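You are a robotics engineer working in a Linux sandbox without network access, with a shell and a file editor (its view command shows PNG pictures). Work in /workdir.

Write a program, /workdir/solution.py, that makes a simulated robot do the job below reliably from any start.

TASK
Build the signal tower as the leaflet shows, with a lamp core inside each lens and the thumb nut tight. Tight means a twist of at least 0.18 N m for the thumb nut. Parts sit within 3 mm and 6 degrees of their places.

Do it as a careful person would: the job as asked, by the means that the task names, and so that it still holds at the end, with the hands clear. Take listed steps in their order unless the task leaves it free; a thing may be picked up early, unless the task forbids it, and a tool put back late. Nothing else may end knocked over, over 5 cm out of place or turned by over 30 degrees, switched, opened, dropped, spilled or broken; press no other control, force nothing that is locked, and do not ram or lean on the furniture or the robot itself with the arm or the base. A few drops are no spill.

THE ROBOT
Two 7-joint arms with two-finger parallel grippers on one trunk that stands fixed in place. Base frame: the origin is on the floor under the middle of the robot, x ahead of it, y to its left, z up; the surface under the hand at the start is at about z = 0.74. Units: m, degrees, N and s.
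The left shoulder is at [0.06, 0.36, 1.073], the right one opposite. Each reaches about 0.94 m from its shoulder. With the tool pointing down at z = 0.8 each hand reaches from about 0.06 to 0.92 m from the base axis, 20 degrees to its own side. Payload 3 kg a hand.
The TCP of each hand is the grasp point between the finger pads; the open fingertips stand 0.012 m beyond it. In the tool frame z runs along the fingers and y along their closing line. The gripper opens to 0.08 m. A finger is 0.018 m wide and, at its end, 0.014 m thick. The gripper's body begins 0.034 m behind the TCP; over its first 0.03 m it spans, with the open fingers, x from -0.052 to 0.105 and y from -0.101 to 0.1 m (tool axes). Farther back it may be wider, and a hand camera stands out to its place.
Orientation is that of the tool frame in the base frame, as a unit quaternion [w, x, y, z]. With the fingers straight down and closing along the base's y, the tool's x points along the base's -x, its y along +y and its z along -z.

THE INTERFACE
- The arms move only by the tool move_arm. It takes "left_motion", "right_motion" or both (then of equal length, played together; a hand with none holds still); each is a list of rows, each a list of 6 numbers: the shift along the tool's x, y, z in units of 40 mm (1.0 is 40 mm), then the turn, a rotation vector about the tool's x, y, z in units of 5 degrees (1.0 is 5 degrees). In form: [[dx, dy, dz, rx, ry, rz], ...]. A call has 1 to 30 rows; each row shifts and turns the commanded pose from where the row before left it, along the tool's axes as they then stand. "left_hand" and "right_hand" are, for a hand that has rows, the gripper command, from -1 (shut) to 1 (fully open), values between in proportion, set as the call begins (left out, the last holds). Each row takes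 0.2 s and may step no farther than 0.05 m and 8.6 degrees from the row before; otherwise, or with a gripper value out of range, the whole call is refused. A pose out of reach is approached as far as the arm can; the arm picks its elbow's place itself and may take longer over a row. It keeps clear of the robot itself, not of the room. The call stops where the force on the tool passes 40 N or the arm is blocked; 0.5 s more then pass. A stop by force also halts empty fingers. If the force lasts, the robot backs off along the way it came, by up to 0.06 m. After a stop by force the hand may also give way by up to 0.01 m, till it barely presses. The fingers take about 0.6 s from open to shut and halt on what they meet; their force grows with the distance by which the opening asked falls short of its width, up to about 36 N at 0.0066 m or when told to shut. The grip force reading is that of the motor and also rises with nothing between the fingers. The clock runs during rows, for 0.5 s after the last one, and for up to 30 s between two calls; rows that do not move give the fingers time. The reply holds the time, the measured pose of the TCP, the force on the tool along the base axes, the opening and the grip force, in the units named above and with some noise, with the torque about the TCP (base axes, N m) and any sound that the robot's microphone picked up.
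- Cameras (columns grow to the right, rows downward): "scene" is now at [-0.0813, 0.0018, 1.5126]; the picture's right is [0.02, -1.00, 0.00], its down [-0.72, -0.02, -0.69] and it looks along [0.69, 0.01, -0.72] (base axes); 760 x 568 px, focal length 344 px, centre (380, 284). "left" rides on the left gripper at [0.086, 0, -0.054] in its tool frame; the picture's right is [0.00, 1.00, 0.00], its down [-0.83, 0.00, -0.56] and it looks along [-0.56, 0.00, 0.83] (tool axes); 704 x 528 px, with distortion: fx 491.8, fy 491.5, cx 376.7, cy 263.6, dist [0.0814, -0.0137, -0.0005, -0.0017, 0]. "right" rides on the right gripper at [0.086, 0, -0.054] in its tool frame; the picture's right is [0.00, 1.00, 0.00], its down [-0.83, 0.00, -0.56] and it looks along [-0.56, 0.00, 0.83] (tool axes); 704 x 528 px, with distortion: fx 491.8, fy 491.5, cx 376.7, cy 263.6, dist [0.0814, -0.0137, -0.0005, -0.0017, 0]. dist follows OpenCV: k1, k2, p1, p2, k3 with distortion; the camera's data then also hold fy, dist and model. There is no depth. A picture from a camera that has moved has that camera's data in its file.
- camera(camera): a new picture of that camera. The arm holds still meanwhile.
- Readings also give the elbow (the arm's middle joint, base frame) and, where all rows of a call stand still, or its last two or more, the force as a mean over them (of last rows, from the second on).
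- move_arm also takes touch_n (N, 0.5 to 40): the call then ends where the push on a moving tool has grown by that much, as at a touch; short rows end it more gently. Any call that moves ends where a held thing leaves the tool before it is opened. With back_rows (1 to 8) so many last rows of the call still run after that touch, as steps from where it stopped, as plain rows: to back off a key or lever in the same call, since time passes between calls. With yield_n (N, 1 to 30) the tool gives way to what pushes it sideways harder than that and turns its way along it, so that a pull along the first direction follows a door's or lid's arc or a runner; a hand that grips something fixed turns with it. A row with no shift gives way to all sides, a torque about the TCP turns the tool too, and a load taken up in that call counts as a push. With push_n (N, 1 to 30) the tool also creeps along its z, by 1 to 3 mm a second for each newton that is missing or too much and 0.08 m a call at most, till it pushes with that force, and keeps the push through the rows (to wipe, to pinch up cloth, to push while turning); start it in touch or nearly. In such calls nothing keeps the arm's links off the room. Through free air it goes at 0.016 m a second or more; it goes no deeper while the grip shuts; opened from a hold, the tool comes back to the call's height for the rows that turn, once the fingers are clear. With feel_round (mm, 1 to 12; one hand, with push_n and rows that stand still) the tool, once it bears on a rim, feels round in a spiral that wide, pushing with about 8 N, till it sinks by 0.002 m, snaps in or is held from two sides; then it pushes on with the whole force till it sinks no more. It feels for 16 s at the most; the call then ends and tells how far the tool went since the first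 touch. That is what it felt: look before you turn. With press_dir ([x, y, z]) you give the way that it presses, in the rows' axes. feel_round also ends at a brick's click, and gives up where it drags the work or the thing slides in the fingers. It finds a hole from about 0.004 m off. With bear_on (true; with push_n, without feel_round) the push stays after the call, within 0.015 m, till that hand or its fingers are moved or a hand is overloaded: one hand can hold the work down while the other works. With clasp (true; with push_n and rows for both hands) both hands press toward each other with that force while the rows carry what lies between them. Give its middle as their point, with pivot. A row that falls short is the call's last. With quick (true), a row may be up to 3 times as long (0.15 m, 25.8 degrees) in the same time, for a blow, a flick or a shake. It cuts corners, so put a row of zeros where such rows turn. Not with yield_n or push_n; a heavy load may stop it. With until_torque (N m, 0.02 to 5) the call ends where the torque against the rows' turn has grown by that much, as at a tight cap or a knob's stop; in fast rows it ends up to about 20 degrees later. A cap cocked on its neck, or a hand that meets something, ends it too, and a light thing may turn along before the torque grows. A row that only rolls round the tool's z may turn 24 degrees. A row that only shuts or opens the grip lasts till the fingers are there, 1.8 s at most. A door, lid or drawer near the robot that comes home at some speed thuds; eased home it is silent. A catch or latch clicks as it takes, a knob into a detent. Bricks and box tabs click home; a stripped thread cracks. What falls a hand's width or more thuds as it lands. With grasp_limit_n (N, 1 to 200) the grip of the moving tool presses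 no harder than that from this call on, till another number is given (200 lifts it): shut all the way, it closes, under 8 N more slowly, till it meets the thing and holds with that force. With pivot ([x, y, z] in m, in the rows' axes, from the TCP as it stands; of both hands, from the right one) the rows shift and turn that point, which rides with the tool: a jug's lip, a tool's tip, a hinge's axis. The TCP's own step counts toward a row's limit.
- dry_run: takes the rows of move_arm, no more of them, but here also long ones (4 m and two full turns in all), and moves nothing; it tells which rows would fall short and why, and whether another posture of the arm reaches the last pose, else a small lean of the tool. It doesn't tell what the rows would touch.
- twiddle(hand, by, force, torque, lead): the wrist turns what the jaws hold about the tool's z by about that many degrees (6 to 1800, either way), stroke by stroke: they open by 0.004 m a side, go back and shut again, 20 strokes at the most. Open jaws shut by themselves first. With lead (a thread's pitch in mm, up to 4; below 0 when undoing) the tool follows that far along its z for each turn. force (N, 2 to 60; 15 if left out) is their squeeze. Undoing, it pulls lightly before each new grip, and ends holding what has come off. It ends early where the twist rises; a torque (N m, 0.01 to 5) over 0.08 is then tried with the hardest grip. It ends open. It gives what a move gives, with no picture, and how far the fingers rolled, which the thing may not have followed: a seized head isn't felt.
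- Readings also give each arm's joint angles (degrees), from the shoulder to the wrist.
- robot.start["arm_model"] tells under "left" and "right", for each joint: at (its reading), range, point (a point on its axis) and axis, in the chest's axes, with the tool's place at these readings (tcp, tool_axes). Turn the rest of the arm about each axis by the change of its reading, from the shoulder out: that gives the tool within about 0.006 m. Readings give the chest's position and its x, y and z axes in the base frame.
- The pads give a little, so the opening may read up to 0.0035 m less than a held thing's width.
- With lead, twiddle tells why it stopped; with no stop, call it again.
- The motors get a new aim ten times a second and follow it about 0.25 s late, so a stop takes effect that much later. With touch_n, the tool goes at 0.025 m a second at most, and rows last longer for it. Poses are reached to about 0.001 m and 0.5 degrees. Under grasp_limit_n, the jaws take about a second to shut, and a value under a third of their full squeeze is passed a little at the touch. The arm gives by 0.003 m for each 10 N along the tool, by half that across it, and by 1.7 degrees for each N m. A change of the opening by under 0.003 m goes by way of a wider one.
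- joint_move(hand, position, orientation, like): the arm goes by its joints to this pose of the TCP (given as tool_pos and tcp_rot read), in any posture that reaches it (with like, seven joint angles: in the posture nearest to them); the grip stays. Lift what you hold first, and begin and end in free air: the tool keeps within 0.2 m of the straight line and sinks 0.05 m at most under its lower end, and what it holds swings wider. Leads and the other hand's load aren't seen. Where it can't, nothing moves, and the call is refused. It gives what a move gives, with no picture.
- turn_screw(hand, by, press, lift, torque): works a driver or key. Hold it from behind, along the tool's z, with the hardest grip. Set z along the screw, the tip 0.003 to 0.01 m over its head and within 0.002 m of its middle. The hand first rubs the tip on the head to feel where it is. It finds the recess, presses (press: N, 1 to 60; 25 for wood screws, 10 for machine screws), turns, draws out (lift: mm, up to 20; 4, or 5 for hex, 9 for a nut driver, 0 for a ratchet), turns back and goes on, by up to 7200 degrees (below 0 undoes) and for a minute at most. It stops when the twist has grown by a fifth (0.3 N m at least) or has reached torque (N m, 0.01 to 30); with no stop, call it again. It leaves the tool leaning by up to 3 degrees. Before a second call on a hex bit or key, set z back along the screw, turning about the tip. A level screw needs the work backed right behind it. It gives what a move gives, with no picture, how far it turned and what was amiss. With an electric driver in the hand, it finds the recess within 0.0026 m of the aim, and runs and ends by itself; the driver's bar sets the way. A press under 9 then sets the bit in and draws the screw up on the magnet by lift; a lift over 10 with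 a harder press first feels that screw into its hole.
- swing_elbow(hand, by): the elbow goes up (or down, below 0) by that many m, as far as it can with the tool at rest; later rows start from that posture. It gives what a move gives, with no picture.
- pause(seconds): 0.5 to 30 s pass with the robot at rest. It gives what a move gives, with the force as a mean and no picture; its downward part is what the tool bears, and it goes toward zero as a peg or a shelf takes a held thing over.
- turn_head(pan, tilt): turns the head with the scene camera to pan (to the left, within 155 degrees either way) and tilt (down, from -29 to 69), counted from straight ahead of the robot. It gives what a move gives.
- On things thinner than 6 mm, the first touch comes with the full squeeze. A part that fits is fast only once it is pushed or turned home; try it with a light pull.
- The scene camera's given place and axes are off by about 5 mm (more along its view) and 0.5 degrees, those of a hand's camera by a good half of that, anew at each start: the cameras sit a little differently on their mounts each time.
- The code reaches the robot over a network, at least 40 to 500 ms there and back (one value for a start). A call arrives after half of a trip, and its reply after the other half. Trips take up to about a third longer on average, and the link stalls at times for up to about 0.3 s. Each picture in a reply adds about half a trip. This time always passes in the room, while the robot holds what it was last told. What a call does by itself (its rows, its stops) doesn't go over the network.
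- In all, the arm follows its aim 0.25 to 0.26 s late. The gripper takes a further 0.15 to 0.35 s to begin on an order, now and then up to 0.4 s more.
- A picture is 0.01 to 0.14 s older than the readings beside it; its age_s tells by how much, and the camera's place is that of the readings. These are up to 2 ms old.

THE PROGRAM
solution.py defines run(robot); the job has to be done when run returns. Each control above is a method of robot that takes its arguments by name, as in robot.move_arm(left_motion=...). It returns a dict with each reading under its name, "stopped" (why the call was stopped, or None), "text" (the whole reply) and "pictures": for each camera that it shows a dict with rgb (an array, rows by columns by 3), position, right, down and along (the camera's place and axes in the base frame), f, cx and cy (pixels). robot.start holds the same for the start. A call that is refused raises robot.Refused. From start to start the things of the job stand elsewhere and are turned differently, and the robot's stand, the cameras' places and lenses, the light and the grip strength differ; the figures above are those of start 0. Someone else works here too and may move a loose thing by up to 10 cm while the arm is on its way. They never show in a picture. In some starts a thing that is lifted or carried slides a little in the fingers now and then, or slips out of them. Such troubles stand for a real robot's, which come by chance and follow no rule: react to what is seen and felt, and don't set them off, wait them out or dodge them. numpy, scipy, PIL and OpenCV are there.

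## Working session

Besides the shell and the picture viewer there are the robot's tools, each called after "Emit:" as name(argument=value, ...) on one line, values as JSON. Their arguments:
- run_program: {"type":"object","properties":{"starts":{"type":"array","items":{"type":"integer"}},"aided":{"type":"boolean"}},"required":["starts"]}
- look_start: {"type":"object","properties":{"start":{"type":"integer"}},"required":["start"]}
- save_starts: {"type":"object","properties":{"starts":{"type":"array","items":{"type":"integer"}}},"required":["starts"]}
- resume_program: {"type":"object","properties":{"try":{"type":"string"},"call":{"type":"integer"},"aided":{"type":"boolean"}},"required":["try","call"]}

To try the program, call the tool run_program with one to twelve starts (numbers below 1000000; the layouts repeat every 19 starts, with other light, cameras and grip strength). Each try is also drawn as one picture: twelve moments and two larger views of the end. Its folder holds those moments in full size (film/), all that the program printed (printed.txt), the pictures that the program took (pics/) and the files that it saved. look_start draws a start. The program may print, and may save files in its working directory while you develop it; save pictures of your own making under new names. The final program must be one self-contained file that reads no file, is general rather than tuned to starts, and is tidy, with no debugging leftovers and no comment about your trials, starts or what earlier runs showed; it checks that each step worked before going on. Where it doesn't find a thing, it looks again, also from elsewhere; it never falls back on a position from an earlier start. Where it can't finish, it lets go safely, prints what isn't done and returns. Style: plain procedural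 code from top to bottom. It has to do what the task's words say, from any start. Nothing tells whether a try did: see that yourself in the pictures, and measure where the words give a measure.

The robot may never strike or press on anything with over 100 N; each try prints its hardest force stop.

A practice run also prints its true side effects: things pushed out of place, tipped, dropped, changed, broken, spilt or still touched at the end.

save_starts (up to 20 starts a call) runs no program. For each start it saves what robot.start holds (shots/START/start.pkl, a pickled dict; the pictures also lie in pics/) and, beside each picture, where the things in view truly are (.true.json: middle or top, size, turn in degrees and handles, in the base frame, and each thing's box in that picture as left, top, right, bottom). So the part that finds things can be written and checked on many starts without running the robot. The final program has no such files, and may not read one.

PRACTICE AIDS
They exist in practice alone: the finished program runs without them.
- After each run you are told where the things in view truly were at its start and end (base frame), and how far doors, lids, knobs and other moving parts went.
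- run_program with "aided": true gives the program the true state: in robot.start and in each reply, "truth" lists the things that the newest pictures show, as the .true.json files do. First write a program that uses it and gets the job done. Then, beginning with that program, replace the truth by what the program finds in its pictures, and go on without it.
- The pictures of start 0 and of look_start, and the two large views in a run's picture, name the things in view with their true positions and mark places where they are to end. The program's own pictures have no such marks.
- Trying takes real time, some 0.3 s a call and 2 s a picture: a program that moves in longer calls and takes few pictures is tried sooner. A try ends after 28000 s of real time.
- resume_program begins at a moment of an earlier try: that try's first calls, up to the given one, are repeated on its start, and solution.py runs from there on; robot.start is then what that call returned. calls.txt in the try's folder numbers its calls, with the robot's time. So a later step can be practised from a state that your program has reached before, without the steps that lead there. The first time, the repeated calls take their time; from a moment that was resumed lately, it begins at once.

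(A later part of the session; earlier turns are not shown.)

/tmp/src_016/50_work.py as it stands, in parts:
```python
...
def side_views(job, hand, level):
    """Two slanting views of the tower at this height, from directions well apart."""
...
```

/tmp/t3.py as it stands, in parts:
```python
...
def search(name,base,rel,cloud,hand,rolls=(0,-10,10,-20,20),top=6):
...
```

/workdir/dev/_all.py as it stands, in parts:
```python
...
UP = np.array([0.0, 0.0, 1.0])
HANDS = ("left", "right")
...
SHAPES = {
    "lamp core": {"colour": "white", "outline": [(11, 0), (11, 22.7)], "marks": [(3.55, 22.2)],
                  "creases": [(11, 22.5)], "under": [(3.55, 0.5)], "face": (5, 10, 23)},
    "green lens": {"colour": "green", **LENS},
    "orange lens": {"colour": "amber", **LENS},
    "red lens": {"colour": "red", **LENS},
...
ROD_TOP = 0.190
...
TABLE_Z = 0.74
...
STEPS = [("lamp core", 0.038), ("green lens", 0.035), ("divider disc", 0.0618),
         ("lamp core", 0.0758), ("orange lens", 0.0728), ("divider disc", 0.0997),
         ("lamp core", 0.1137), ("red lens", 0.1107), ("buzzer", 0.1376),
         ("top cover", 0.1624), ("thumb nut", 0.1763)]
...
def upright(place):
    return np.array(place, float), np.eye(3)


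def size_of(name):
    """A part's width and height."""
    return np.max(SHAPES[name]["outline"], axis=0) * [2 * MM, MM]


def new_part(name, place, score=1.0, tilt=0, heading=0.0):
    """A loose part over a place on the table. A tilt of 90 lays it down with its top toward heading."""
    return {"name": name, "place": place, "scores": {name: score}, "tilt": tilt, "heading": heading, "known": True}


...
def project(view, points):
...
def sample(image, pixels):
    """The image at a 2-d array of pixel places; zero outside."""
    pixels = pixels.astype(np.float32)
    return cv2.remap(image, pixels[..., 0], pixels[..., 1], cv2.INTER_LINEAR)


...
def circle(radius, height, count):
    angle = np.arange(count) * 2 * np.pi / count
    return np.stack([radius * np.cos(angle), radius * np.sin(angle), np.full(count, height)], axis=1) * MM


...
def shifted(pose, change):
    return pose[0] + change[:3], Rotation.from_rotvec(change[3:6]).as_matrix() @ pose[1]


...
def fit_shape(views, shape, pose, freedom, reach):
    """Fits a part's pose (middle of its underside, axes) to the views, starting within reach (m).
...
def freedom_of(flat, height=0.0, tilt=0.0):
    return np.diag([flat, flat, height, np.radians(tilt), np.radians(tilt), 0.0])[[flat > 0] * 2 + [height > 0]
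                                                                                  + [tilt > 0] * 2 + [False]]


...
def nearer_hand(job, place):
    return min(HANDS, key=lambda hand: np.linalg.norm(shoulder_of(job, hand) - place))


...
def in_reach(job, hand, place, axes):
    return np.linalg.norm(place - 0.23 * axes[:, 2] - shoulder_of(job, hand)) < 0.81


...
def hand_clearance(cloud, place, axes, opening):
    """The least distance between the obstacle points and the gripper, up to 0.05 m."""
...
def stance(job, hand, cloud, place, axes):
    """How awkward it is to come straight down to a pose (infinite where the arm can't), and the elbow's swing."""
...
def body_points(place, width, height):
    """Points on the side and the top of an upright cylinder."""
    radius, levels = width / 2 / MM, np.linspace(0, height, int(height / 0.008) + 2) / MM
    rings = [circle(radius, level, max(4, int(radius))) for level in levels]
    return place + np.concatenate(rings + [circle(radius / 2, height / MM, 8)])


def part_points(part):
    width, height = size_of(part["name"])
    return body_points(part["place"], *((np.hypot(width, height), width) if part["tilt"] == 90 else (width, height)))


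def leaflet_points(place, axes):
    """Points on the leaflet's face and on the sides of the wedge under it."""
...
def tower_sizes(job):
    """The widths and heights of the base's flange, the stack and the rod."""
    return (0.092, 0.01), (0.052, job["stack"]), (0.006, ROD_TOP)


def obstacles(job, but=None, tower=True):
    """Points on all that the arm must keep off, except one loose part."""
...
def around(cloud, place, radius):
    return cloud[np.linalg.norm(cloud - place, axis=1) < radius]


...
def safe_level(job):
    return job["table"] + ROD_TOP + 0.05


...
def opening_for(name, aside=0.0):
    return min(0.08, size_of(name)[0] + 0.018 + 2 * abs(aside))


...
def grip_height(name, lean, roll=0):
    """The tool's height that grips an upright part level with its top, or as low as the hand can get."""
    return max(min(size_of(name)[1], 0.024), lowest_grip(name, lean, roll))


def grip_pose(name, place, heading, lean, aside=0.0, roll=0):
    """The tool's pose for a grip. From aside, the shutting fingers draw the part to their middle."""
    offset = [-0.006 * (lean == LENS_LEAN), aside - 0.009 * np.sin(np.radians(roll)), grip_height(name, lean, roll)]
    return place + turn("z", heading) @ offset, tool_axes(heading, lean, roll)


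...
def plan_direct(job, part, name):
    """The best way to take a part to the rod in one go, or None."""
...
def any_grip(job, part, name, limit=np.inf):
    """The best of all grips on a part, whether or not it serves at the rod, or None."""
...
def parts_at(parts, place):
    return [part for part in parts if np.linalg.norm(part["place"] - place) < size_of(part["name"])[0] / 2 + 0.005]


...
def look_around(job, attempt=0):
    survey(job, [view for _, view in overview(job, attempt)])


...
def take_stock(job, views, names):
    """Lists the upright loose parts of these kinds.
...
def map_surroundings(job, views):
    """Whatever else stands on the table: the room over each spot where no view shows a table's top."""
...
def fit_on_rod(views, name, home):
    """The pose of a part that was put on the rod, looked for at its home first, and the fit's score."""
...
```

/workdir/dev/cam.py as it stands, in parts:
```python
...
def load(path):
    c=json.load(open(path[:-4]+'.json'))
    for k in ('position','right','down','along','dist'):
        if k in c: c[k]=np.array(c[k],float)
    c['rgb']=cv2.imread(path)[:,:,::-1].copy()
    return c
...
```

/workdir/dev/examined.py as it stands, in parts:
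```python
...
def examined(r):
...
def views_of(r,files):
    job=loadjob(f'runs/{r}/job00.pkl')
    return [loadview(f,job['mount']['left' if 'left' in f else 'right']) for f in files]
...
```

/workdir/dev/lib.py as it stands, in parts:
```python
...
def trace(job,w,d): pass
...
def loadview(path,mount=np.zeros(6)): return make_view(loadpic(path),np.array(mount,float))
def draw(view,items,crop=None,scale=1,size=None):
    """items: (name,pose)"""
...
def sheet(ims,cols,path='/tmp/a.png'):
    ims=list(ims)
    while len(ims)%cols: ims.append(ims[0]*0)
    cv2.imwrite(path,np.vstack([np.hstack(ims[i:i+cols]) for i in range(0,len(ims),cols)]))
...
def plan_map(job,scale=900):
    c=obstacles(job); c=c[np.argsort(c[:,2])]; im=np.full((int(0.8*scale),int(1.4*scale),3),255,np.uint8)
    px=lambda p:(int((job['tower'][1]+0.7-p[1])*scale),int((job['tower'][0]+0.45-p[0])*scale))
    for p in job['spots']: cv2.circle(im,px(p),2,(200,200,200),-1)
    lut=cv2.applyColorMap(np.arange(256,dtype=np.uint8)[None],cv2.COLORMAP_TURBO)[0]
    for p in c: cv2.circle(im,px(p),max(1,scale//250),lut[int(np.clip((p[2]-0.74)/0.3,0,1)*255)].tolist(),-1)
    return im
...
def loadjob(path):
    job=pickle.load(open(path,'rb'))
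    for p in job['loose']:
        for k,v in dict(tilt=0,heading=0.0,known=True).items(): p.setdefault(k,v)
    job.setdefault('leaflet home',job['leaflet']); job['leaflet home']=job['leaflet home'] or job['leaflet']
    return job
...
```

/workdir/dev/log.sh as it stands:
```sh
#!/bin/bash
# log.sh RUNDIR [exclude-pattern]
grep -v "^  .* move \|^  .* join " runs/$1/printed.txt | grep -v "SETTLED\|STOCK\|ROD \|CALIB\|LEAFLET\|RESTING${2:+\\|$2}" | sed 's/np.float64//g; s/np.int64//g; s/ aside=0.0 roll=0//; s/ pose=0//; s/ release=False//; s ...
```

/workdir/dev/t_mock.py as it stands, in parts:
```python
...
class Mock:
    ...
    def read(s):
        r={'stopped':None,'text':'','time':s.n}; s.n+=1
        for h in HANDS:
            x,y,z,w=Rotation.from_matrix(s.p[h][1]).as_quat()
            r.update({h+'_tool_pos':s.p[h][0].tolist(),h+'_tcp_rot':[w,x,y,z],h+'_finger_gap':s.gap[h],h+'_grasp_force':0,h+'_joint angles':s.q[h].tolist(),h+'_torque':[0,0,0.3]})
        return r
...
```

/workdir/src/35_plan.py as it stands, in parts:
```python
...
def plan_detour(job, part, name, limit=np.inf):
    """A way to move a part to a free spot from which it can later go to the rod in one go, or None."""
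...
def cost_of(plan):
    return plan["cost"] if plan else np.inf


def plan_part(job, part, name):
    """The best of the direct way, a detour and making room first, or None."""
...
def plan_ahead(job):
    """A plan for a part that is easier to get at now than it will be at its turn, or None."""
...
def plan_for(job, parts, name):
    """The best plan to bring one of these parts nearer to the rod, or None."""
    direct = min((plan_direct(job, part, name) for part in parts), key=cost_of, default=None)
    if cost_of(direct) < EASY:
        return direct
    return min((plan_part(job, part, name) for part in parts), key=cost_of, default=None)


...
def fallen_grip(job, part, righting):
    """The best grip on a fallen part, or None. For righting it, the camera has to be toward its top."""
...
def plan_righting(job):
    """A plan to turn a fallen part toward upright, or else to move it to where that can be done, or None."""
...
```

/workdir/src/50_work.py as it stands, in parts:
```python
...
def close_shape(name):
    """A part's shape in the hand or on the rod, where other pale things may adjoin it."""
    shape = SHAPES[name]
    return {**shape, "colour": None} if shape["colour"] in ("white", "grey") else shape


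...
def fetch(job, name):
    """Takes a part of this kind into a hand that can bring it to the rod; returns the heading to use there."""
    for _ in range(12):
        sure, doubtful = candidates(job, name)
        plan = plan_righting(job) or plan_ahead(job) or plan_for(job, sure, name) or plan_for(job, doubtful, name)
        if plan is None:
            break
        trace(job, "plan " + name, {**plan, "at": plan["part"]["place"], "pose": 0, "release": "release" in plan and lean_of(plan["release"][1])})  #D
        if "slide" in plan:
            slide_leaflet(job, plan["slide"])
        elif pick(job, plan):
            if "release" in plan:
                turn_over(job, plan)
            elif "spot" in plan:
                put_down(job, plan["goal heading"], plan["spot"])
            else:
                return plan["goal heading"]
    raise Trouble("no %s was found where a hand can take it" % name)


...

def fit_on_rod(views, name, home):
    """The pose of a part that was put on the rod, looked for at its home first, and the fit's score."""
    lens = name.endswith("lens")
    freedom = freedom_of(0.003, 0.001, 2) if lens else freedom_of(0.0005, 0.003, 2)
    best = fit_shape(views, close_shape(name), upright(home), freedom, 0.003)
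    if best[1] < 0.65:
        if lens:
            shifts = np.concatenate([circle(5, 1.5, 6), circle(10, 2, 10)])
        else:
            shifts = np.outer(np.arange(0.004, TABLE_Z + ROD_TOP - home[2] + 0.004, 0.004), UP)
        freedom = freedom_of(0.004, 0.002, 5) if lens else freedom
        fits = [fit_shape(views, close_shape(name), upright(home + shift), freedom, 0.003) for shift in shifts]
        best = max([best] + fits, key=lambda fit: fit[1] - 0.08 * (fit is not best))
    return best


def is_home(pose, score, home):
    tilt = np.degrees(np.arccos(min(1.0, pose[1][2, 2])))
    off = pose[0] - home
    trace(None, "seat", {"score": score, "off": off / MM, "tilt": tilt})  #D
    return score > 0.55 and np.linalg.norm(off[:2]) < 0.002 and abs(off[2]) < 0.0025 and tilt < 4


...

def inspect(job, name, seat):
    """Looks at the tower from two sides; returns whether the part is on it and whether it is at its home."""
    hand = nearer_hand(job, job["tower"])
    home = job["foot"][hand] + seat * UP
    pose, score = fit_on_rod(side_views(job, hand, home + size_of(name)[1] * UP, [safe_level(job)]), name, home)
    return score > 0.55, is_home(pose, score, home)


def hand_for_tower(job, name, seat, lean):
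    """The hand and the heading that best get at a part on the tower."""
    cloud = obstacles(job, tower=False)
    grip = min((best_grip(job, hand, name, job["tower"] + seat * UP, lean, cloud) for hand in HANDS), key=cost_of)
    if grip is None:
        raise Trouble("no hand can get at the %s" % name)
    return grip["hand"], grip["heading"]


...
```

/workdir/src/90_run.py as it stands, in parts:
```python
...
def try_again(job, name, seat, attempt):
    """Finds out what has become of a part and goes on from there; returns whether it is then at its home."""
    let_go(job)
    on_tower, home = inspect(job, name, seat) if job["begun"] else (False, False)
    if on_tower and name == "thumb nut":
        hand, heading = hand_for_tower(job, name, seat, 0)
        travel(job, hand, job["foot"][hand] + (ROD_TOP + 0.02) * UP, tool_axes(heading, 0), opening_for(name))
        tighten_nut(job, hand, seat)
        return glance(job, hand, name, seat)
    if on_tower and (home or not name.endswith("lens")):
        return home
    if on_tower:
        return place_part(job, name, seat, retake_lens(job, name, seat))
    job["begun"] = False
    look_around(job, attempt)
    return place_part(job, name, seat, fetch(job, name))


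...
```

```bash
cd /workdir && for s in 18 7 8; do echo "#### $s"; dev/log.sh 019_start$s "LAST LOOK\|IN HAND\|THREADED\|PLAN [A-SU-Z]\|PLAN TOP" | grep -v "SEAT score=0.[6-9].*tilt=[0-1]\.[0-9]*$"; done
```

```text
#### 18
===== step 0 lamp core
===== step 1 green lens
 166.0 LENS DOWN over seat=2.295
 169.8 SEAT score=0.913 off=[-2.326, 13.233, -0.815] tilt=5.129
 193.1 SEAT score=0.907 off=[-2.137, 7.104, 0.816] tilt=11.078
 235.1 LENS DOWN over seat=5.379
===== step 2 divider disc
===== step 3 lamp core
===== step 4 orange lens
 332.2 LENS DOWN over seat=2.97
 356.8 SEAT score=0.885 off=[-6.719, -0.188, 0.914] tilt=10.05
 391.8 LENS DOWN over seat=4.276
 395.6 SEAT score=0.551 off=[11.551, 1.821, -2.312] tilt=18.482
 416.6 SEAT score=0.916 off=[3.359, 2.012, 1.166] tilt=5.697
 451.3 LENS DOWN over seat=0.476
===== step 5 divider disc
===== step 6 lamp core
===== step 7 red lens
 568.4 LENS DOWN over seat=2.827
 572.0 SEAT score=0.592 off=[6.311, -3.99, 4.165] tilt=5.259
 593.0 SEAT score=0.887 off=[2.681, -3.296, 0.963] tilt=6.879
 626.6 LENS DOWN over seat=-0.209
===== step 8 buzzer
===== step 9 top cover
===== step 10 thumb nut
 685.9 PLAN THUMB NUT cost=82.269 hand=right name=thumb nut heading=180 lean=0 goal heading=260 at=[0.728, -0.174, 0.739]
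 717.6 NUT score=0.854 off=[0.037, -0.202, 6.298]
   786.2 twid r n=0 p=[648.1, 124.6, 935.0] hd=110 ln=0.0 gap=39.6 F=[-0.7, -0.4, -0.4] T=-0.01 q=[44, 48, -8, 66, 6, 66, 107] {'hand': 'right', 'by': 1800, 'force': 15, 
 786.2 NUT score=0.825 off=[0.022, -0.129, 3.385]
   857.3 twid r n=0 p=[648.0, 124.8, 932.8] hd=117 ln=0.5 gap=39.9 F=[0.1, -0.5, 0.3] T=-0.02 q=[44, 48, -7, 67, 6, 65, 100] {'hand': 'right', 'by': (1218.527), 'force': 
 857.3 NUT score=0.702 off=[-0.028, -0.21, 0.552]
 882.2 WRUNG twists=[0.0, -0.04, 0.02, -0.04, -0.03, 0.01, 0.02, -0.02, -0.03, 0.01, -0.02, -0.04, -0.03, -0.01, 0.05]
 884.1 NUT score=0.674 off=[-0.044, -0.281, 0.462]
 908.6 WRUNG twists=[0.04, 0.06, 0.12, 0.04, 0.05, 0.07, 0.08, 0.09, 0.12, 0.15, 0.09, 0.11, 0.15, 0.13, 0.14]
 910.0 NUT score=0.685 off=[0.176, -0.398, -0.056]
 924.1 WRUNG twists=[0.24, 0.18, 0.16, -0.01, -0.07, 0.12, 0.32, 0.3]
 925.3 NUT score=0.668 off=[0.21, 0.199, 0.15]
steps done 11
#### 7
 117.8 EXAMINED name=buzzer place=[0.509, 0.231, 0.74] scores={'buzzer': 0.624} tilt=90 heading=178.965 known=True
TOPPLED {'name': 'buzzer', 'place': array([0.509, 0.230 , 0.740]), 'scores': {'buzzer': 0.624}, 'tilt': 90, 'heading': (178.965), 'known': True}
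 173.0 EXAMINED name=thumb nut place=[0.534, -0.007, 0.74] scores={'thumb nut': 0.859} tilt=0 heading=0.0 known=True
 230.0 EXAMINED name=thumb nut place=[0.536, -0.006, 0.74] scores={'thumb nut': 0.894} tilt=0 heading=0.0 known=True
 298.2 EXAMINED name=thumb nut place=[0.536, -0.007, 0.74] scores={'thumb nut': 0.872} tilt=0 heading=0.0 known=True
 358.2 EXAMINED name=thumb nut place=[0.535, -0.007, 0.74] scores={'thumb nut': 0.845} tilt=0 heading=0.0 known=True
TOPPLED {'name': 'thumb nut', 'place': array([ 0.534, -0.007 ,  0.740]), 'scores': {'thumb nut': 0.845}, 'tilt': 0, 'heading': (0.0), 'known': True}
 402.5 EXAMINED name=thumb nut place=[0.535, -0.007, 0.74] scores={'thumb nut': 0.850} tilt=0 heading=0.0 known=True
 428.9 EXAMINED name=buzzer place=[0.509, 0.231, 0.74] scores={'buzzer': 0.704} tilt=90 heading=178.6 known=True
===== step 0 lamp core
 484.7 EXAMINED name=buzzer place=[0.614, -0.044, 0.74] scores={'buzzer': 0.905} tilt=0 heading=0.0 known=True
===== step 1 green lens
 562.4 LENS DOWN over seat=-0.61
===== step 2 divider disc
===== step 3 lamp core
===== step 4 orange lens
 658.6 LENS DOWN over seat=-1.197
===== step 5 divider disc
===== step 6 lamp core
===== step 7 red lens
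 761.5 LENS DOWN over seat=-1.064
===== step 8 buzzer
===== step 9 top cover
===== step 10 thumb nut
 821.2 PLAN THUMB NUT cost=55.556 hand=right name=thumb nut heading=260 lean=0 goal heading=260 at=[0.535, -0.007, 0.74]
 847.4 NUT score=0.831 off=[-0.428, 0.107, 6.161]
   916.3 twid r n=0 p=[647.9, 75.4, 936.3] hd=127 ln=0.5 gap=39.9 F=[0.4, -0.3, -0.1] T=0.01 q=[35, 40, 2, 79, -1, 60, 90] {'hand': 'right', 'by': 1800, 'force': 15, 'tor
 916.3 NUT score=0.812 off=[0.239, -0.173, 3.26]
   987.9 twid r n=0 p=[648.1, 74.8, 932.0] hd=106 ln=0.5 gap=39.0 F=[0.2, -0.2, -0.1] T=-0.02 q=[42, 41, -7, 79, 6, 60, 107] {'hand': 'right', 'by': (1173.566), 'force': 
 987.9 NUT score=0.726 off=[-0.021, -0.209, 0.548]
1008.2 WRUNG twists=[-0.01, -0.01, -0.06, 0.01, 0.0, 0.02, 0.02, -0.02, 0.01, -0.02, 0.01, 0.03, 0.04, -0.02, 0.06]
1009.4 NUT score=0.789 off=[0.115, -0.442, 0.524]
1031.6 WRUNG twists=[0.13, 0.1, 0.03, 0.01, 0.14, 0.16, 0.06, 0.09, 0.12, 0.14, 0.17, 0.15, 0.06, 0.16, -0.03]
1034.8 NUT score=0.726 off=[0.212, -0.28, 0.01]
1047.3 WRUNG twists=[0.26, 0.23, 0.24, 0.16, 0.06, 0.15, 0.39]
1048.5 NUT score=0.604 off=[0.203, 0.314, 0.041]
1054.0 WRUNG twists=[0.44, 0.5]
1055.2 NUT score=0.691 off=[0.057, 0.491, 0.156]
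steps done 11
#### 8
 124.2 EXAMINED name=buzzer place=[0.506, 0.274, 0.739] scores={'buzzer': 0.782} tilt=90 heading=-150.077 known=True
 181.9 EXAMINED name=buzzer place=[0.499, 0.215, 0.739] scores={'buzzer': 0.885} tilt=180 heading=0.0 known=True
TOPPLED {'name': 'buzzer', 'place': array([0.499, 0.215, 0.739 ]), 'scores': {'buzzer': 0.885}, 'tilt': 180, 'heading': (0.0), 'known': True}
 226.6 EXAMINED name=buzzer place=[0.499, 0.215, 0.739] scores={'buzzer': 0.889} tilt=180 heading=0.0 known=True
===== step 0 lamp core
 274.4 EXAMINED name=buzzer place=[0.51, 0.223, 0.739] scores={'buzzer': 0.826} tilt=90 heading=30.083 known=True
 318.5 EXAMINED name=buzzer place=[0.505, 0.225, 0.739] scores={'buzzer': 0.843} tilt=0 heading=0.0 known=True
===== step 1 green lens
Step 2, green lens: the green lens is no longer where it was
 414.5 EXAMINED name=green lens place=[0.492, 0.126, 0.739] scores={'green lens': 0.934} tilt=0 heading=0.0 known=True
 490.6 LENS DOWN over seat=0.539
===== step 2 divider disc
===== step 3 lamp core
===== step 4 orange lens
 586.7 LENS DOWN over seat=0.105
===== step 5 divider disc
===== step 6 lamp core
===== step 7 red lens
 675.3 LENS DOWN over seat=0.244
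===== step 8 buzzer
===== step 9 top cover
===== step 10 thumb nut
 730.8 PLAN THUMB NUT cost=34.813 hand=left name=thumb nut heading=120 lean=0 goal heading=120 at=[0.677, -0.024, 0.739]
 755.3 NUT score=0.87 off=[0.16, -0.012, 6.683]
   826.0 twid l n=0 p=[647.9, 175.2, 936.1] hd=-60 ln=-0.3 gap=40.5 F=[0.1, 0.3, 0.8] T=-0.01 q=[-32, 33, 55, 110, -35, 54, -200] {'hand': 'left', 'by': 1800, 'force': 15
 826.0 NUT score=0.81 off=[0.138, -0.041, 3.696]
   901.2 twid l n=0 p=[647.9, 175.2, 933.1] hd=-59 ln=-0.2 gap=40.3 F=[-0.9, -0.3, 0.2] T=0.01 q=[-25, 29, 46, 111, -27, 51, -204] {'hand': 'left', 'by': (1330.576), 'for
 901.2 NUT score=0.742 off=[-0.151, 0.118, 0.898]
   928.6 twid l n=0 p=[648.1, 175.3, 932.2] hd=-15 ln=-0.2 gap=39.0 F=[0.2, -0.9, 0.9] T=0.02 q=[-18, 26, 38, 111, -21, 50, -164] {'hand': 'left', 'by': (323.177), 'force
 928.6 NUT score=0.751 off=[-0.181, 0.207, 0.525]
Step 11, thumb nut: INJECTED break
 951.9 NUT score=0.794 off=[0.436, -0.289, 0.145]
 972.2 WRUNG twists=[0.18, 0.17, 0.11, 0.19, 0.13, 0.19, 0.13, 0.16, 0.14, 0.11, 0.04, 0.09, 0.03, 0.09, 0.21]
 974.3 NUT score=0.799 off=[-0.299, -0.191, 0.565]
 981.8 WRUNG twists=[0.22, 0.37]
 983.0 NUT score=0.76 off=[0.034, -0.254, 0.153]
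steps done 11
```

```bash
cd /workdir && cat > /tmp/d1.py <<'EOF'
exec(open('/workdir/dev/lib.py').read())
def files_between(r,t0,t1):
    calls=[l.split() for l in open(f'runs/{r}/calls.txt') if l.split() and l.split()[0].isdigit()]
    cams=[float(w[1]) for w in calls if w[3]=='camera']
    files=sorted(f for f in glob.glob(f'runs/{r}/pics/*.png') if '/000_' not in f)
    return [f for f,t in zip(files,cams) if t0<=t<=t1]
if __name__=='__main__':
    r='019_start2'; job=loadjob(f'runs/{r}/job01.pkl'); fs=files_between(r,133,151); print(fs)
    vs=[loadview(f,job['mount']['left' if 'left' in f else 'right']) for f in fs]
    hand='left' if 'left' in fs[0] else 'right'
    home=job['foot'][hand]+0.035*UP
    pose,sc=fit_on_rod(vs,'green lens',home); print(pose[0]-home,sc)
    ims=[draw(v,[('green lens',pose)],0.06,size=400) for v in vs]
    r='019_start1'; job=loadjob(f'runs/{r}/job05.pkl'); fs=files_between(r,583,625); print(fs)
    vs=[loadview(f,job['mount']['left' if 'left' in f else 'right']) for f in fs]
    job['loose']=[p for p in job['loose'] if p['name']!='divider disc']
    take_stock(job,vs[:4],sorted(dict(STEPS[5:]))); map_surroundings(job,vs[:4]); print([(p['name'],p['place'],p['known']) for p in job['loose']])
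    part=new_part('divider disc',np.array([0.829,0.09,0.741])); job['loose']=[p for p in job['loose'] if not parts_at([p],part['place'])]+[part]
    map_surroundings(job,vs[:4]); pickle.dump(job,open('/tmp/jobd.pkl','wb'))
    print(plan_direct(job,part,'divider disc'),any_grip(job,part,'divider disc'),job['failed'])
    m=plan_map(job); ims.append(cv2.resize(m[100:500,430:830],(400,400)))
    ims.append(cv2.resize(np.clip(vs[-1]['rgb'],0,255).astype(np.uint8)[::-1,::-1,::-1],(400,400)))
    sheet(ims,4)
EOF
python3 /tmp/d1.py; sed -n '/^def files_between/,/return/p' /tmp/d1.py >> dev/lib.py
for r in runs/016_start* runs/017_start13; do grep -B3 "left the tool\|slipped out" $r/printed.txt | grep " move " | sed 's/F=.*q=\[[^]]*\]//' | cut -c1-150 | sed "s#^#${r#runs/} #" ; done | head -50
```

```text
['runs/019_start2/pics/083_right.png', 'runs/019_start2/pics/088_right.png']
[ 0.0065 -0.0071  0.0012] 0.5353009259259259
['runs/019_start1/pics/310_left.png', 'runs/019_start1/pics/312_right.png', 'runs/019_start1/pics/314_left.png', 'runs/019_start1/pics/316_right.png', 'runs/019_start1/pics/320_left.png', 'runs/019_start1/pics/324_left.png']
[('top cover', array([0.8135, 0.2141, 0.741 ]), True), ('divider disc', array([0.829 , 0.0899, 0.741 ]), False), ('red lens', array([0.8269, 0.0219, 0.741 ]), True), ('thumb nut', array([0.8282, 0.2789, 0.741 ]), True), ('lamp core', array([0.7467, 0.1843, 0.741 ]), True), ('buzzer', array([ 0.7116, -0.0488,  0.741 ]), True)]
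None None []
016_start23    410.5 move l n=3 p=[590.6, 429.8, 757.5] hd=170 ln=15.0 gap=67.9  {'touch_n': 5}  
016_start23    412.1 move l n=1 p=[590.6, 429.7, 757.5] hd=170 ln=15.0 gap=49.0  {'grasp_limit_n': 20.0, 'left_hand': -1.0}  
016_start23    416.0 move l n=17 p=[695.3, 153.9, 980.9] hd=115 ln=14.5 gap=10.1   STOP stopped in row 17 (left hand): the held thing left the tool; the commanded
016_start23    477.2 move l n=2 p=[551.9, 59.4, 756.4] hd=100 ln=0.2 gap=42.7    
016_start23    478.7 move l n=1 p=[551.8, 59.5, 756.4] hd=100 ln=0.1 gap=25.3  {'grasp_limit_n': 20.0, 'left_hand': -1.0}  
016_start23    480.7 move l n=13 p=[552.4, 59.6, 963.4] hd=100 ln=-0.2 gap=0.0   STOP stopped in row 7 (left hand): the held thing left the tool; the commanded po
016_start24    341.7 move l n=2 p=[522.4, 65.7, 755.8] hd=140 ln=14.9 gap=68.8    
016_start24    343.6 move l n=1 p=[522.4, 65.6, 756.0] hd=140 ln=14.9 gap=49.4  {'grasp_limit_n': 20.0, 'left_hand': -1.0}  
016_start24    345.6 move l n=14 p=[523.9, 63.4, 951.6] hd=140 ln=14.8 gap=16.1   STOP stopped in row 7 (left hand): the held thing left the tool; the commanded p
016_start28    146.2 move l n=2 p=[765.0, 357.6, 763.3] hd=130 ln=0.0 gap=39.8    
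016_start28    148.7 move l n=1 p=[765.2, 356.7, 763.2] hd=130 ln=0.0 gap=21.7  {'grasp_limit_n': 20.0, 'left_hand': -1.0}  
016_start28    150.9 move l n=16 p=[765.7, 356.7, 963.6] hd=130 ln=-0.1 gap=0.3   STOP stopped in row 7 (left hand): the held thing left the tool; the commanded p
016_start34    471.3 move r n=2 p=[506.1, -246.8, 765.0] hd=-100 ln=15.3 gap=67.7    
016_start34    473.3 move r n=1 p=[506.3, -246.7, 764.5] hd=-100 ln=15.3 gap=49.2  {'grasp_limit_n': 20.0, 'right_hand': -1.0}  
016_start34    475.6 move r n=21 p=[505.1, -246.1, 969.5] hd=-100 ln=15.1 gap=29.3   STOP stopped in row 8 (right hand): the held thing left the tool; the command
016_start34    478.7 move r n=11 p=[517.6, -73.8, 979.7] hd=-130 ln=15.1 gap=0.5    
016_start35    182.0 move l n=2 p=[530.5, 101.9, 756.4] hd=140 ln=15.3 gap=68.8    
016_start35    184.5 move l n=1 p=[530.3, 101.7, 756.5] hd=140 ln=15.3 gap=50.1  {'grasp_limit_n': 20.0, 'left_hand': -1.0}  
016_start35    187.0 move l n=14 p=[529.9, 101.0, 977.2] hd=140 ln=14.6 gap=10.0   STOP stopped in row 8 (left hand): the held thing left the tool; the commanded 
016_start35    518.9 move l n=2 p=[577.9, 319.7, 756.9] hd=160 ln=15.2 gap=68.0    
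016_start35    522.1 move l n=1 p=[577.9, 319.5, 756.8] hd=160 ln=15.3 gap=49.1  {'grasp_limit_n': 20.0, 'left_hand': -1.0}  
016_start35    525.8 move l n=17 p=[645.1, 198.0, 981.6] hd=131 ln=16.0 gap=31.3   STOP stopped in row 14 (left hand): the held thing left the tool; the commanded
016_start35    528.6 move l n=9 p=[522.0, -75.1, 978.6] hd=90 ln=15.7 gap=0.1    
017_start13    195.6 move l n=7 p=[682.6, -67.2, 801.4] hd=-0 ln=50.3 gap=24.6    
017_start13    198.2 move l n=3 p=[684.7, -66.0, 765.6] hd=0 ln=50.2 gap=8.3  {'touch_n': 3} STOP stopped in row 3 (left hand): the force on the tool changed by a
017_start13    274.7 move r n=2 p=[674.1, -65.3, 757.1] hd=-60 ln=-27.9 gap=42.8    
017_start13    276.4 move r n=1 p=[673.8, -65.2, 756.4] hd=-60 ln=-27.9 gap=25.3  {'grasp_limit_n': 20.0, 'right_hand': -1.0}  
017_start13    278.7 move r n=30 p=[674.9, -67.8, 982.2] hd=-61 ln=-27.4 gap=0.0   STOP stopped in row 8 (right hand): the held thing left the tool; the commanded
017_start13    358.2 move r n=1 p=[674.1, -68.2, 756.9] hd=-60 ln=-28.1 gap=24.9  {'grasp_limit_n': 20.0, 'right_hand': -1.0}  
017_start13    364.9 move r n=30 p=[689.6, -148.7, 979.6] hd=138 ln=44.4 gap=24.9    
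017_start13    366.2 move r n=4 p=[699.5, -144.0, 979.4] hd=120 ln=49.6 gap=24.9    
017_start13    369.1 move r n=7 p=[697.7, -147.6, 800.2] hd=120 ln=50.3 gap=0.2   STOP stopped in row 7 (right hand): the held thing left the tool; the commanded 
017_start13    449.8 move l n=2 p=[505.8, -128.9, 769.6] hd=-178 ln=-27.8 gap=68.1    
017_start13    451.6 move l n=1 p=[505.6, -129.1, 769.7] hd=-178 ln=-27.9 gap=48.5  {'grasp_limit_n': 20.0, 'left_hand': -1.0}  
017_start13    453.8 move l n=30 p=[506.8, -129.0, 979.7] hd=-179 ln=-28.1 gap=23.7   STOP stopped in row 8 (left hand): the held thing left the tool; the command
```

View /tmp/a.png

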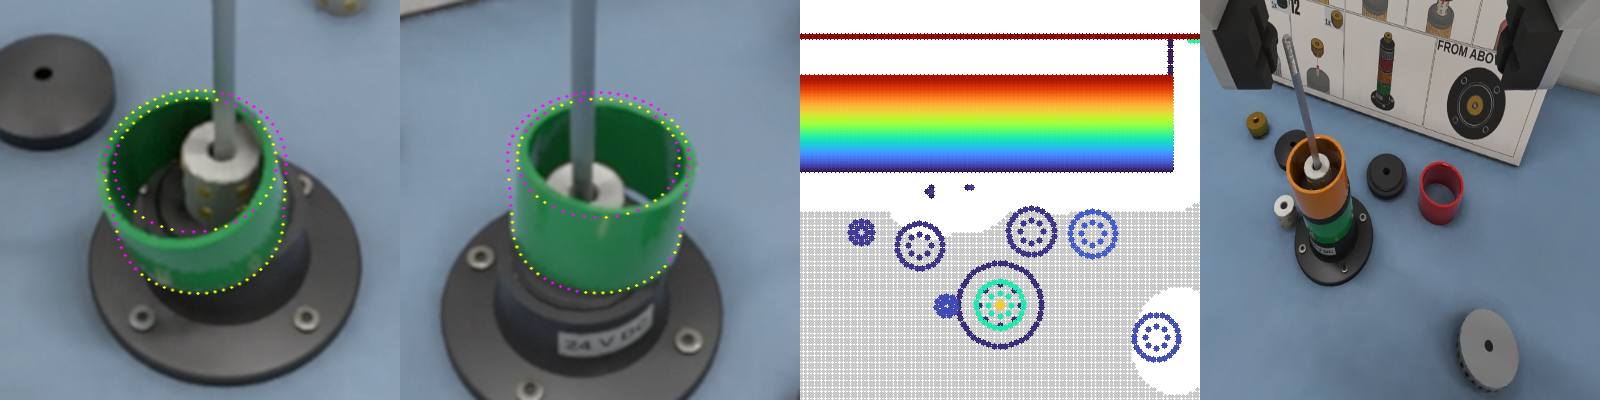

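```bash
cd /workdir && cat > dev/stats.py <<'EOF'
import sys,glob,re,collections,numpy as np
S=collections.defaultdict(list)
for pat in sys.argv[1:]:
  for f in sorted(glob.glob(f'runs/{pat}_start*/printed.txt')):
    step=None; prev=''
    for l in open(f):
        if l.startswith('===== step'): step=l.strip().split(' ',3)[3].split()[-1]
        m=re.search(r'SEAT score=(\S+) off=(\[.*\]) tilt=(\S+)',l)
        if m and float(m[1])>0.45:
            o=eval(m[2]); S['seat '+step].append((float(m[1]),np.hypot(*o[:2]),abs(o[2]),float(m[3])))
        m=re.search(r'IN HAND score=(\S+) shift=(\[.*\]) tilt=(\S+)',l)
        if m: o=eval(m[2]); S['hand '+step].append((float(m[1]),np.hypot(*o[:2]),abs(o[2]),abs(float(m[3]))))
        m=re.search(r'LAST LOOK moved=(\[.*?\]) scores=(\[.*\])',l)
        if m and step and max(eval(m[2]))>0.52: o=eval(m[1]); S['look '+step].append((max(eval(m[2])),np.hypot(*o[:2]),abs(o[2]),0))
for k in sorted(S):
    a=np.array(S[k]); print('%-12s n=%3d score low %s  xy hi %s  z hi %s  tilt hi %s'%(k,len(a),np.sort(a[:,0])[:4].round(2),np.sort(a[:,1])[-3:].round(1),np.sort(a[:,2])[-3:].round(1),np.sort(a[:,3])[-3:].round(1)))
EOF
python3 dev/stats.py 016 019
```

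```text
hand buzzer  n= 15 score low [0.78 0.8  0.8  0.83]  xy hi [0.5 0.5 0.7]  z hi [1.1 1.2 1.5]  tilt hi [0.1 0.1 0.1]
hand core    n= 51 score low [0.4  0.58 0.59 0.64]  xy hi [1.1 1.3 1.5]  z hi [1.5 1.5 1.9]  tilt hi [1.4 1.9 2.6]
hand cover   n= 15 score low [0.81 0.83 0.84 0.84]  xy hi [0.5 0.5 3.6]  z hi [0.7 1.3 3.4]  tilt hi [0.2 0.2 6.1]
hand disc    n= 32 score low [0.36 0.65 0.73 0.76]  xy hi [1.1 1.3 2. ]  z hi [1.1 1.1 1.2]  tilt hi [1.4 2.1 2.7]
hand lens    n=103 score low [0.31 0.47 0.54 0.6 ]  xy hi [1.8 3.3 4.4]  z hi [1.6 1.9 2.8]  tilt hi [2.9 3.  3.4]
hand nut     n= 14 score low [0.76 0.79 0.8  0.81]  xy hi [0.6 0.6 0.8]  z hi [0.8 0.8 1.1]  tilt hi [0.7 0.7 0.8]
look buzzer  n= 16 score low [0.87 0.9  0.91 0.91]  xy hi [2.  2.1 2.2]  z hi [1.1 1.2 1.4]  tilt hi [0. 0. 0.]
look core    n= 64 score low [0.72 0.75 0.77 0.78]  xy hi [2.6 3.3 3.9]  z hi [0.9 1.1 1.3]  tilt hi [0. 0. 0.]
look cover   n= 18 score low [0.94 0.97 0.97 0.97]  xy hi [1.3 1.4 2.1]  z hi [0.8 1.1 1.4]  tilt hi [0. 0. 0.]
look disc    n= 36 score low [0.83 0.84 0.84 0.84]  xy hi [2.2 2.4 6.1]  z hi [1.  1.1 1.1]  tilt hi [0. 0. 0.]
look lens    n= 51 score low [0.77 0.79 0.79 0.84]  xy hi [3.  3.2 3.7]  z hi [1.4 1.4 1.4]  tilt hi [0. 0. 0.]
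look nut     n= 16 score low [0.85 0.87 0.88 0.89]  xy hi [2.1 2.3 2.7]  z hi [1.2 1.2 1.4]  tilt hi [0. 0. 0.]
seat buzzer  n= 15 score low [0.76 0.81 0.82 0.83]  xy hi [0.8 0.9 0.9]  z hi [0.6 0.7 0.8]  tilt hi [0.2 0.2 0.2]
seat core    n= 48 score low [0.69 0.7  0.72 0.74]  xy hi [0.8 0.8 0.9]  z hi [1.1 1.4 2. ]  tilt hi [0.4 0.4 0.5]
seat cover   n= 15 score low [0.78 0.79 0.83 0.84]  xy hi [1.  1.2 1.3]  z hi [0.4 0.4 0.4]  tilt hi [0.2 0.3 0.3]
seat disc    n= 31 score low [0.81 0.84 0.84 0.85]  xy hi [0.9 1.  1.1]  z hi [0.4 0.4 0.8]  tilt hi [1.3 1.4 1.5]
seat lens    n= 57 score low [0.54 0.55 0.59 0.74]  xy hi [ 9.9 11.7 13.4]  z hi [2.6 3.  4.2]  tilt hi [10.  11.1 18.5]
seat nut     n= 15 score low [0.79 0.81 0.85 0.85]  xy hi [0.5 0.6 0.6]  z hi [0.4 0.5 0.8]  tilt hi [0.7 0.8 1.2]
```

```bash
cd /workdir && grep -h -B1 "IN HAND WIDE" runs/016_start*/printed.txt runs/019_start*/printed.txt | grep "IN HAND" | cut -c1-110; python3 - <<'EOF'
s=open('src/50_work.py').read()
old=s[s.index('def fit_on_rod('):s.index('def is_home(')]
new='''def fit_on_rod(views, name, home):
    """The pose of a part that was put on the rod, looked for at its home first, and the fit's score."""
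    lens = name.endswith("lens")
    freedom = freedom_of(0.003, 0.001, 2) if lens else freedom_of(0.0005, 0.003, 2)
    best = fit_shape(views, close_shape(name), upright(home), freedom, 0.003)
    if best[1] > 0.7:
        return best
    if lens:
        freedom, shifts = freedom_of(0.004, 0.002, 6), np.concatenate([circle(4, 1, 6), circle(9, 1, 12)])
        starts = [shifted(upright(home), np.append(shift, np.cross(UP, shift) * tilt))
                  for shift, tilt in product(shifts, (10, 30))]
    else:
        starts = [upright(home + rise * UP) for rise in np.arange(0.004, TABLE_Z + ROD_TOP - home[2] + 0.004, 0.004)]
    pose, _ = max((fit_shape(views, close_shape(name), start, freedom, 0.003) for start in starts), key=lambda fit: fit[1])
    again = fit_shape(views, close_shape(name), pose, freedom, 0.003)
    return again if again[1] > best[1] + 0.08 else best


'''
s=s.replace(old,new)
old=s[s.index('def inspect('):s.index('def hand_for_tower(')]
new='''def inspect(job, name, seat):
    """Looks at the tower from two sides; returns whether the part is on it and whether it is at its home."""
    hand = nearer_hand(job, job["tower"])
    home, (width, height) = job["foot"][hand] + seat * UP, size_of(name)
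    views = side_views(job, hand, home + height * UP, [safe_level(job)])
    pose, score = fit_on_rod(views, name, home)
    shares = [sample(view["masks"][SHAPES[name]["colour"]], project(view, body_points(home, width, height))[None]).mean()
              for view in views]
    trace(job, "inspected", {"shares": np.array(shares)})  #D
    return score > 0.55 or (name.endswith("lens") and min(shares) > 0.3), is_home(pose, score, home)


'''
s=s.replace(old,new)
s=s.replace('''        plan = plan_righting(job) or plan_ahead(job) or plan_for(job, sure, name) or plan_for(job, doubtful, name)
''','''        plan = (plan_righting(job) or plan_ahead(job) or plan_for(job, sure, name)
                or plan_unblocking(job, name) or plan_for(job, doubtful, name))
''')
open('src/50_work.py','w').write(s)

s=open('src/90_run.py').read()
s=s.replace('''    job["begun"] = False
    look_around(job, attempt)''','''    look_around(job, attempt)''')
open('src/90_run.py','w').write(s)

s=open('src/35_plan.py').read()
s+='''

def plan_unblocking(job, name):
    """A plan to move away a neighbour that keeps the hands from a part of this kind, or None."""
    for part in [part for part in job["loose"] if part["name"] == name and part["known"]]:
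        near = [other for other in job["loose"] if other is not part and other["known"] and not other["tilt"]
                and np.linalg.norm(other["place"] - part["place"]) < 0.14]
        near.sort(key=lambda other: np.linalg.norm(other["place"] - part["place"]))
        for gone in [[other] for other in near] + [near] * (len(near) > 1):
            freed = {**job, "loose": [other for other in job["loose"] if all(other is not one for one in gone)]}
            if fallen_grip(freed, part, False) if part["tilt"] else plan_part(freed, part, name):
                plan = next(filter(None, (plan_detour(job, other, other["name"]) for other in gone)), None)
                if plan:
                    return plan
    return None
'''
open('src/35_plan.py','w').write(s)
EOF
cat > /tmp/d2.py <<'EOF'
exec(open('/workdir/dev/lib.py').read())
r='019_start2'; job=loadjob(f'runs/{r}/job01.pkl'); fs=files_between(r,133,151)
vs=[loadview(f,job['mount']['right']) for f in fs]; home=job['foot']['right']+0.035*UP
t=time.time(); pose,sc=fit_on_rod(vs,'green lens',home); print(pose[0]-home,sc,np.degrees(np.arccos(pose[1][2,2])),time.time()-t)
print([sample(view["masks"]['green'], project(view, body_points(home, .05,.03))[None]).mean() for view in vs])
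for v in vs:
    pose,sc=fit_on_rod([v],'green lens',home); print(pose[0]-home,sc,np.degrees(np.arccos(pose[1][2,2])))
job=pickle.load(open('/tmp/jobd.pkl','rb'))
t=time.time(); p=plan_unblocking(job,'divider disc'); print(p,time.time()-t)
part=job['loose'][-1]
for drop in [[],['red lens'],['top cover'],['red lens','top cover','lamp core']]:
    j={**job,'loose':[o for o in job['loose'] if o['name'] not in drop]}
    print(drop,cost_of(plan_direct(j,part,'divider disc')),cost_of(any_grip(j,part,'divider disc')))
EOF
python3 /tmp/d2.py
```

```text
  92.5 IN HAND score=0.594 shift=[0.034, 0.259, -1.921] tilt=-0.681
  92.5 IN HAND WIDE score=0.765 shift=[0.509, 0.114, -1.9] tilt=2.174
 201.6 IN HAND score=0.69 shift=[0.092, -0.058, -0.21] tilt=-0.235
 201.6 IN HAND WIDE score=0.69 shift=[0.092, -0.058, -0.21] tilt=-0.235
 266.9 IN HAND score=0.679 shift=[-0.637, 0.011, 0.166] tilt=0.165
 266.9 IN HAND WIDE score=0.679 shift=[-0.637, 0.011, 0.166] tilt=0.165
 135.9 IN HAND score=0.673 shift=[-0.006, 0.035, 0.052] tilt=0.185
 135.9 IN HAND WIDE score=0.673 shift=[-0.006, 0.035, 0.052] tilt=0.185
 428.3 IN HAND score=0.576 shift=[-1.083, -0.047, -0.205] tilt=-1.428
 428.3 IN HAND WIDE score=0.576 shift=[-1.083, -0.047, -0.205] tilt=-1.428
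 236.4 IN HAND score=0.355 shift=[-0.737, -0.101, 0.562] tilt=2.705
 236.4 IN HAND WIDE score=0.817 shift=[0.355, -0.098, 5.18] tilt=0.413
 193.9 IN HAND score=0.647 shift=[-0.404, 0.031, -0.693] tilt=-0.689
 193.9 IN HAND WIDE score=0.647 shift=[-0.404, 0.031, -0.693] tilt=-0.689
 274.6 IN HAND score=0.314 shift=[0.523, -0.065, -0.061] tilt=2.339
 274.6 IN HAND WIDE score=0.805 shift=[-9.93, -0.031, 4.176] tilt=-2.904
 378.9 IN HAND score=0.684 shift=[0.229, -0.252, -1.577] tilt=-3.396
 378.9 IN HAND WIDE score=0.684 shift=[0.229, -0.252, -1.577] tilt=-3.396
 341.9 IN HAND score=0.399 shift=[-1.451, 0.154, 0.612] tilt=1.9
 341.9 IN HAND WIDE score=0.783 shift=[-0.169, -0.046, -1.615] tilt=-0.422
 162.6 IN HAND score=0.649 shift=[0.074, 0.009, -0.159] tilt=-0.863
 162.6 IN HAND WIDE score=0.649 shift=[0.074, 0.009, -0.159] tilt=-0.863
 222.2 IN HAND score=0.597 shift=[-3.26, -0.214, 1.322] tilt=-1.17
 222.2 IN HAND WIDE score=0.801 shift=[-4.789, -0.077, 1.713] tilt=-3.582
 379.7 IN HAND score=0.538 shift=[-1.684, 0.483, 1.895] tilt=-0.908
 379.7 IN HAND WIDE score=0.538 shift=[-1.684, 0.483, 1.895] tilt=-0.908
 387.3 IN HAND score=0.473 shift=[-1.626, -0.418, 1.145] tilt=0.757
 387.3 IN HAND WIDE score=0.473 shift=[-1.626, -0.418, 1.145] tilt=0.757
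 516.8 IN HAND score=0.643 shift=[-0.337, -0.167, 0.297] tilt=0.352
 516.8 IN HAND WIDE score=0.766 shift=[-4.338, -0.217, -1.266] tilt=-8.819
 522.3 IN HAND score=0.673 shift=[1.249, 0.122, -0.823] tilt=-0.048
 522.3 IN HAND WIDE score=0.804 shift=[2.879, -0.009, 2.498] tilt=10.925
[ 0.0049 -0.0057  0.0006] 0.9052854938271606 12.149458892842961 0.9951701164245605
[np.float32(0.45016593), np.float32(0.53696984)]
[ 0.0043 -0.0057 -0.0004] 0.9583333333333334 11.75438122826921
[ 0.0067 -0.0068 -0.0018] 0.9124228395061729 11.86894231285403
None 5.7592949867248535
[] inf inf
['red lens'] inf inf
['top cover'] inf inf
['red lens', 'top cover', 'lamp core'] inf inf
```

```bash
cd /workdir && sed -i 's/min(shares) > 0.3)/min(shares) > 0.2)/' src/50_work.py && cat > /tmp/d3.py <<'EOF'
exec(open('/workdir/dev/lib.py').read())
job=pickle.load(open('/tmp/jobd.pkl','rb')); part=job['loose'][-1]; name=part['name']
cl={'sur':job['surroundings'],'leaf':leaflet_points(*job['leaflet'][0]),'tower':np.concatenate([body_points(job['tower'],*s) for s in tower_sizes(job)]),'parts':np.concatenate([part_points(p) for p in job['loose'][:-1]])}
for lean in (0,20,-20,30):
    print('lean',lean,grip_height(name,lean))
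    for h in range(0,360,15):
        pose=grip_pose(name,part['place'],h,lean)
        r={k:int(hand_clearance(around(c,part['place'],0.25),*pose,opening_for(name))*1000) for k,c in cl.items()}
        if min(r['leaf'],r['tower'])>-3: print('  ',h,r,[(in_reach(job,hd,*pose),stance(job,hd,obstacles(job,but=part),*pose)) for hd in HANDS])
EOF
python3 /tmp/d3.py | sed 's/np.float64//g; s/np.True_/T/g; s/np.False_/F/g'
```

```text
lean 0 0.014499999999999996
   195 {'sur': 50, 'leaf': 33, 'tower': 14, 'parts': -5} [(F, (inf, 0)), (F, (inf, 0))]
   210 {'sur': 50, 'leaf': 17, 'tower': 3, 'parts': 0} [(F, (inf, 0)), (F, (inf, 0))]
   315 {'sur': 22, 'leaf': 1, 'tower': 8, 'parts': 10} [(F, (inf, 0)), (F, (inf, 0))]
lean 20 0.016854492739361918
   195 {'sur': 41, 'leaf': 6, 'tower': 11, 'parts': -3} [(F, (inf, 0)), (F, (inf, 0))]
lean -20 0.016854492739361918
lean 30 0.01739230484541326
   180 {'sur': 24, 'leaf': 1, 'tower': 5, 'parts': -5} [(F, (inf, 0)), (F, (inf, 0))]
```

```bash
cd /workdir && cat > /tmp/v4.py <<'EOF'
__name__='x'
exec(open('/workdir/dev/examined.py').read())
ims=[]
for r in ('017_start0','017_start1','017_start2','017_start8'):
    seen=set()
    for t,p,files in examined(r):
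        if p['tilt']==90 and p['name']!='buzzer' and p['name'] not in seen:
            seen.add(p['name'])
            for v in views_of(r,files):
                w=size_of(p['name'])[0]; uv=project(v,p['place']+w/2*UP); rr=int(0.85*w*492/np.linalg.norm(p['place']+w/2*UP-v['at']))
                im=cv2.warpAffine(np.clip(v['rgb'],0,255).astype(np.uint8),np.float32([[1,0,-uv[0]+rr],[0,1,-uv[1]+rr]]),(2*rr,2*rr))
                ims.append(cv2.resize(im,(260,260),interpolation=cv2.INTER_CUBIC)[::-1,::-1,::-1].copy())
sheet(ims,5)
EOF
python3 /tmp/v4.py
```

```text
(no output)
```

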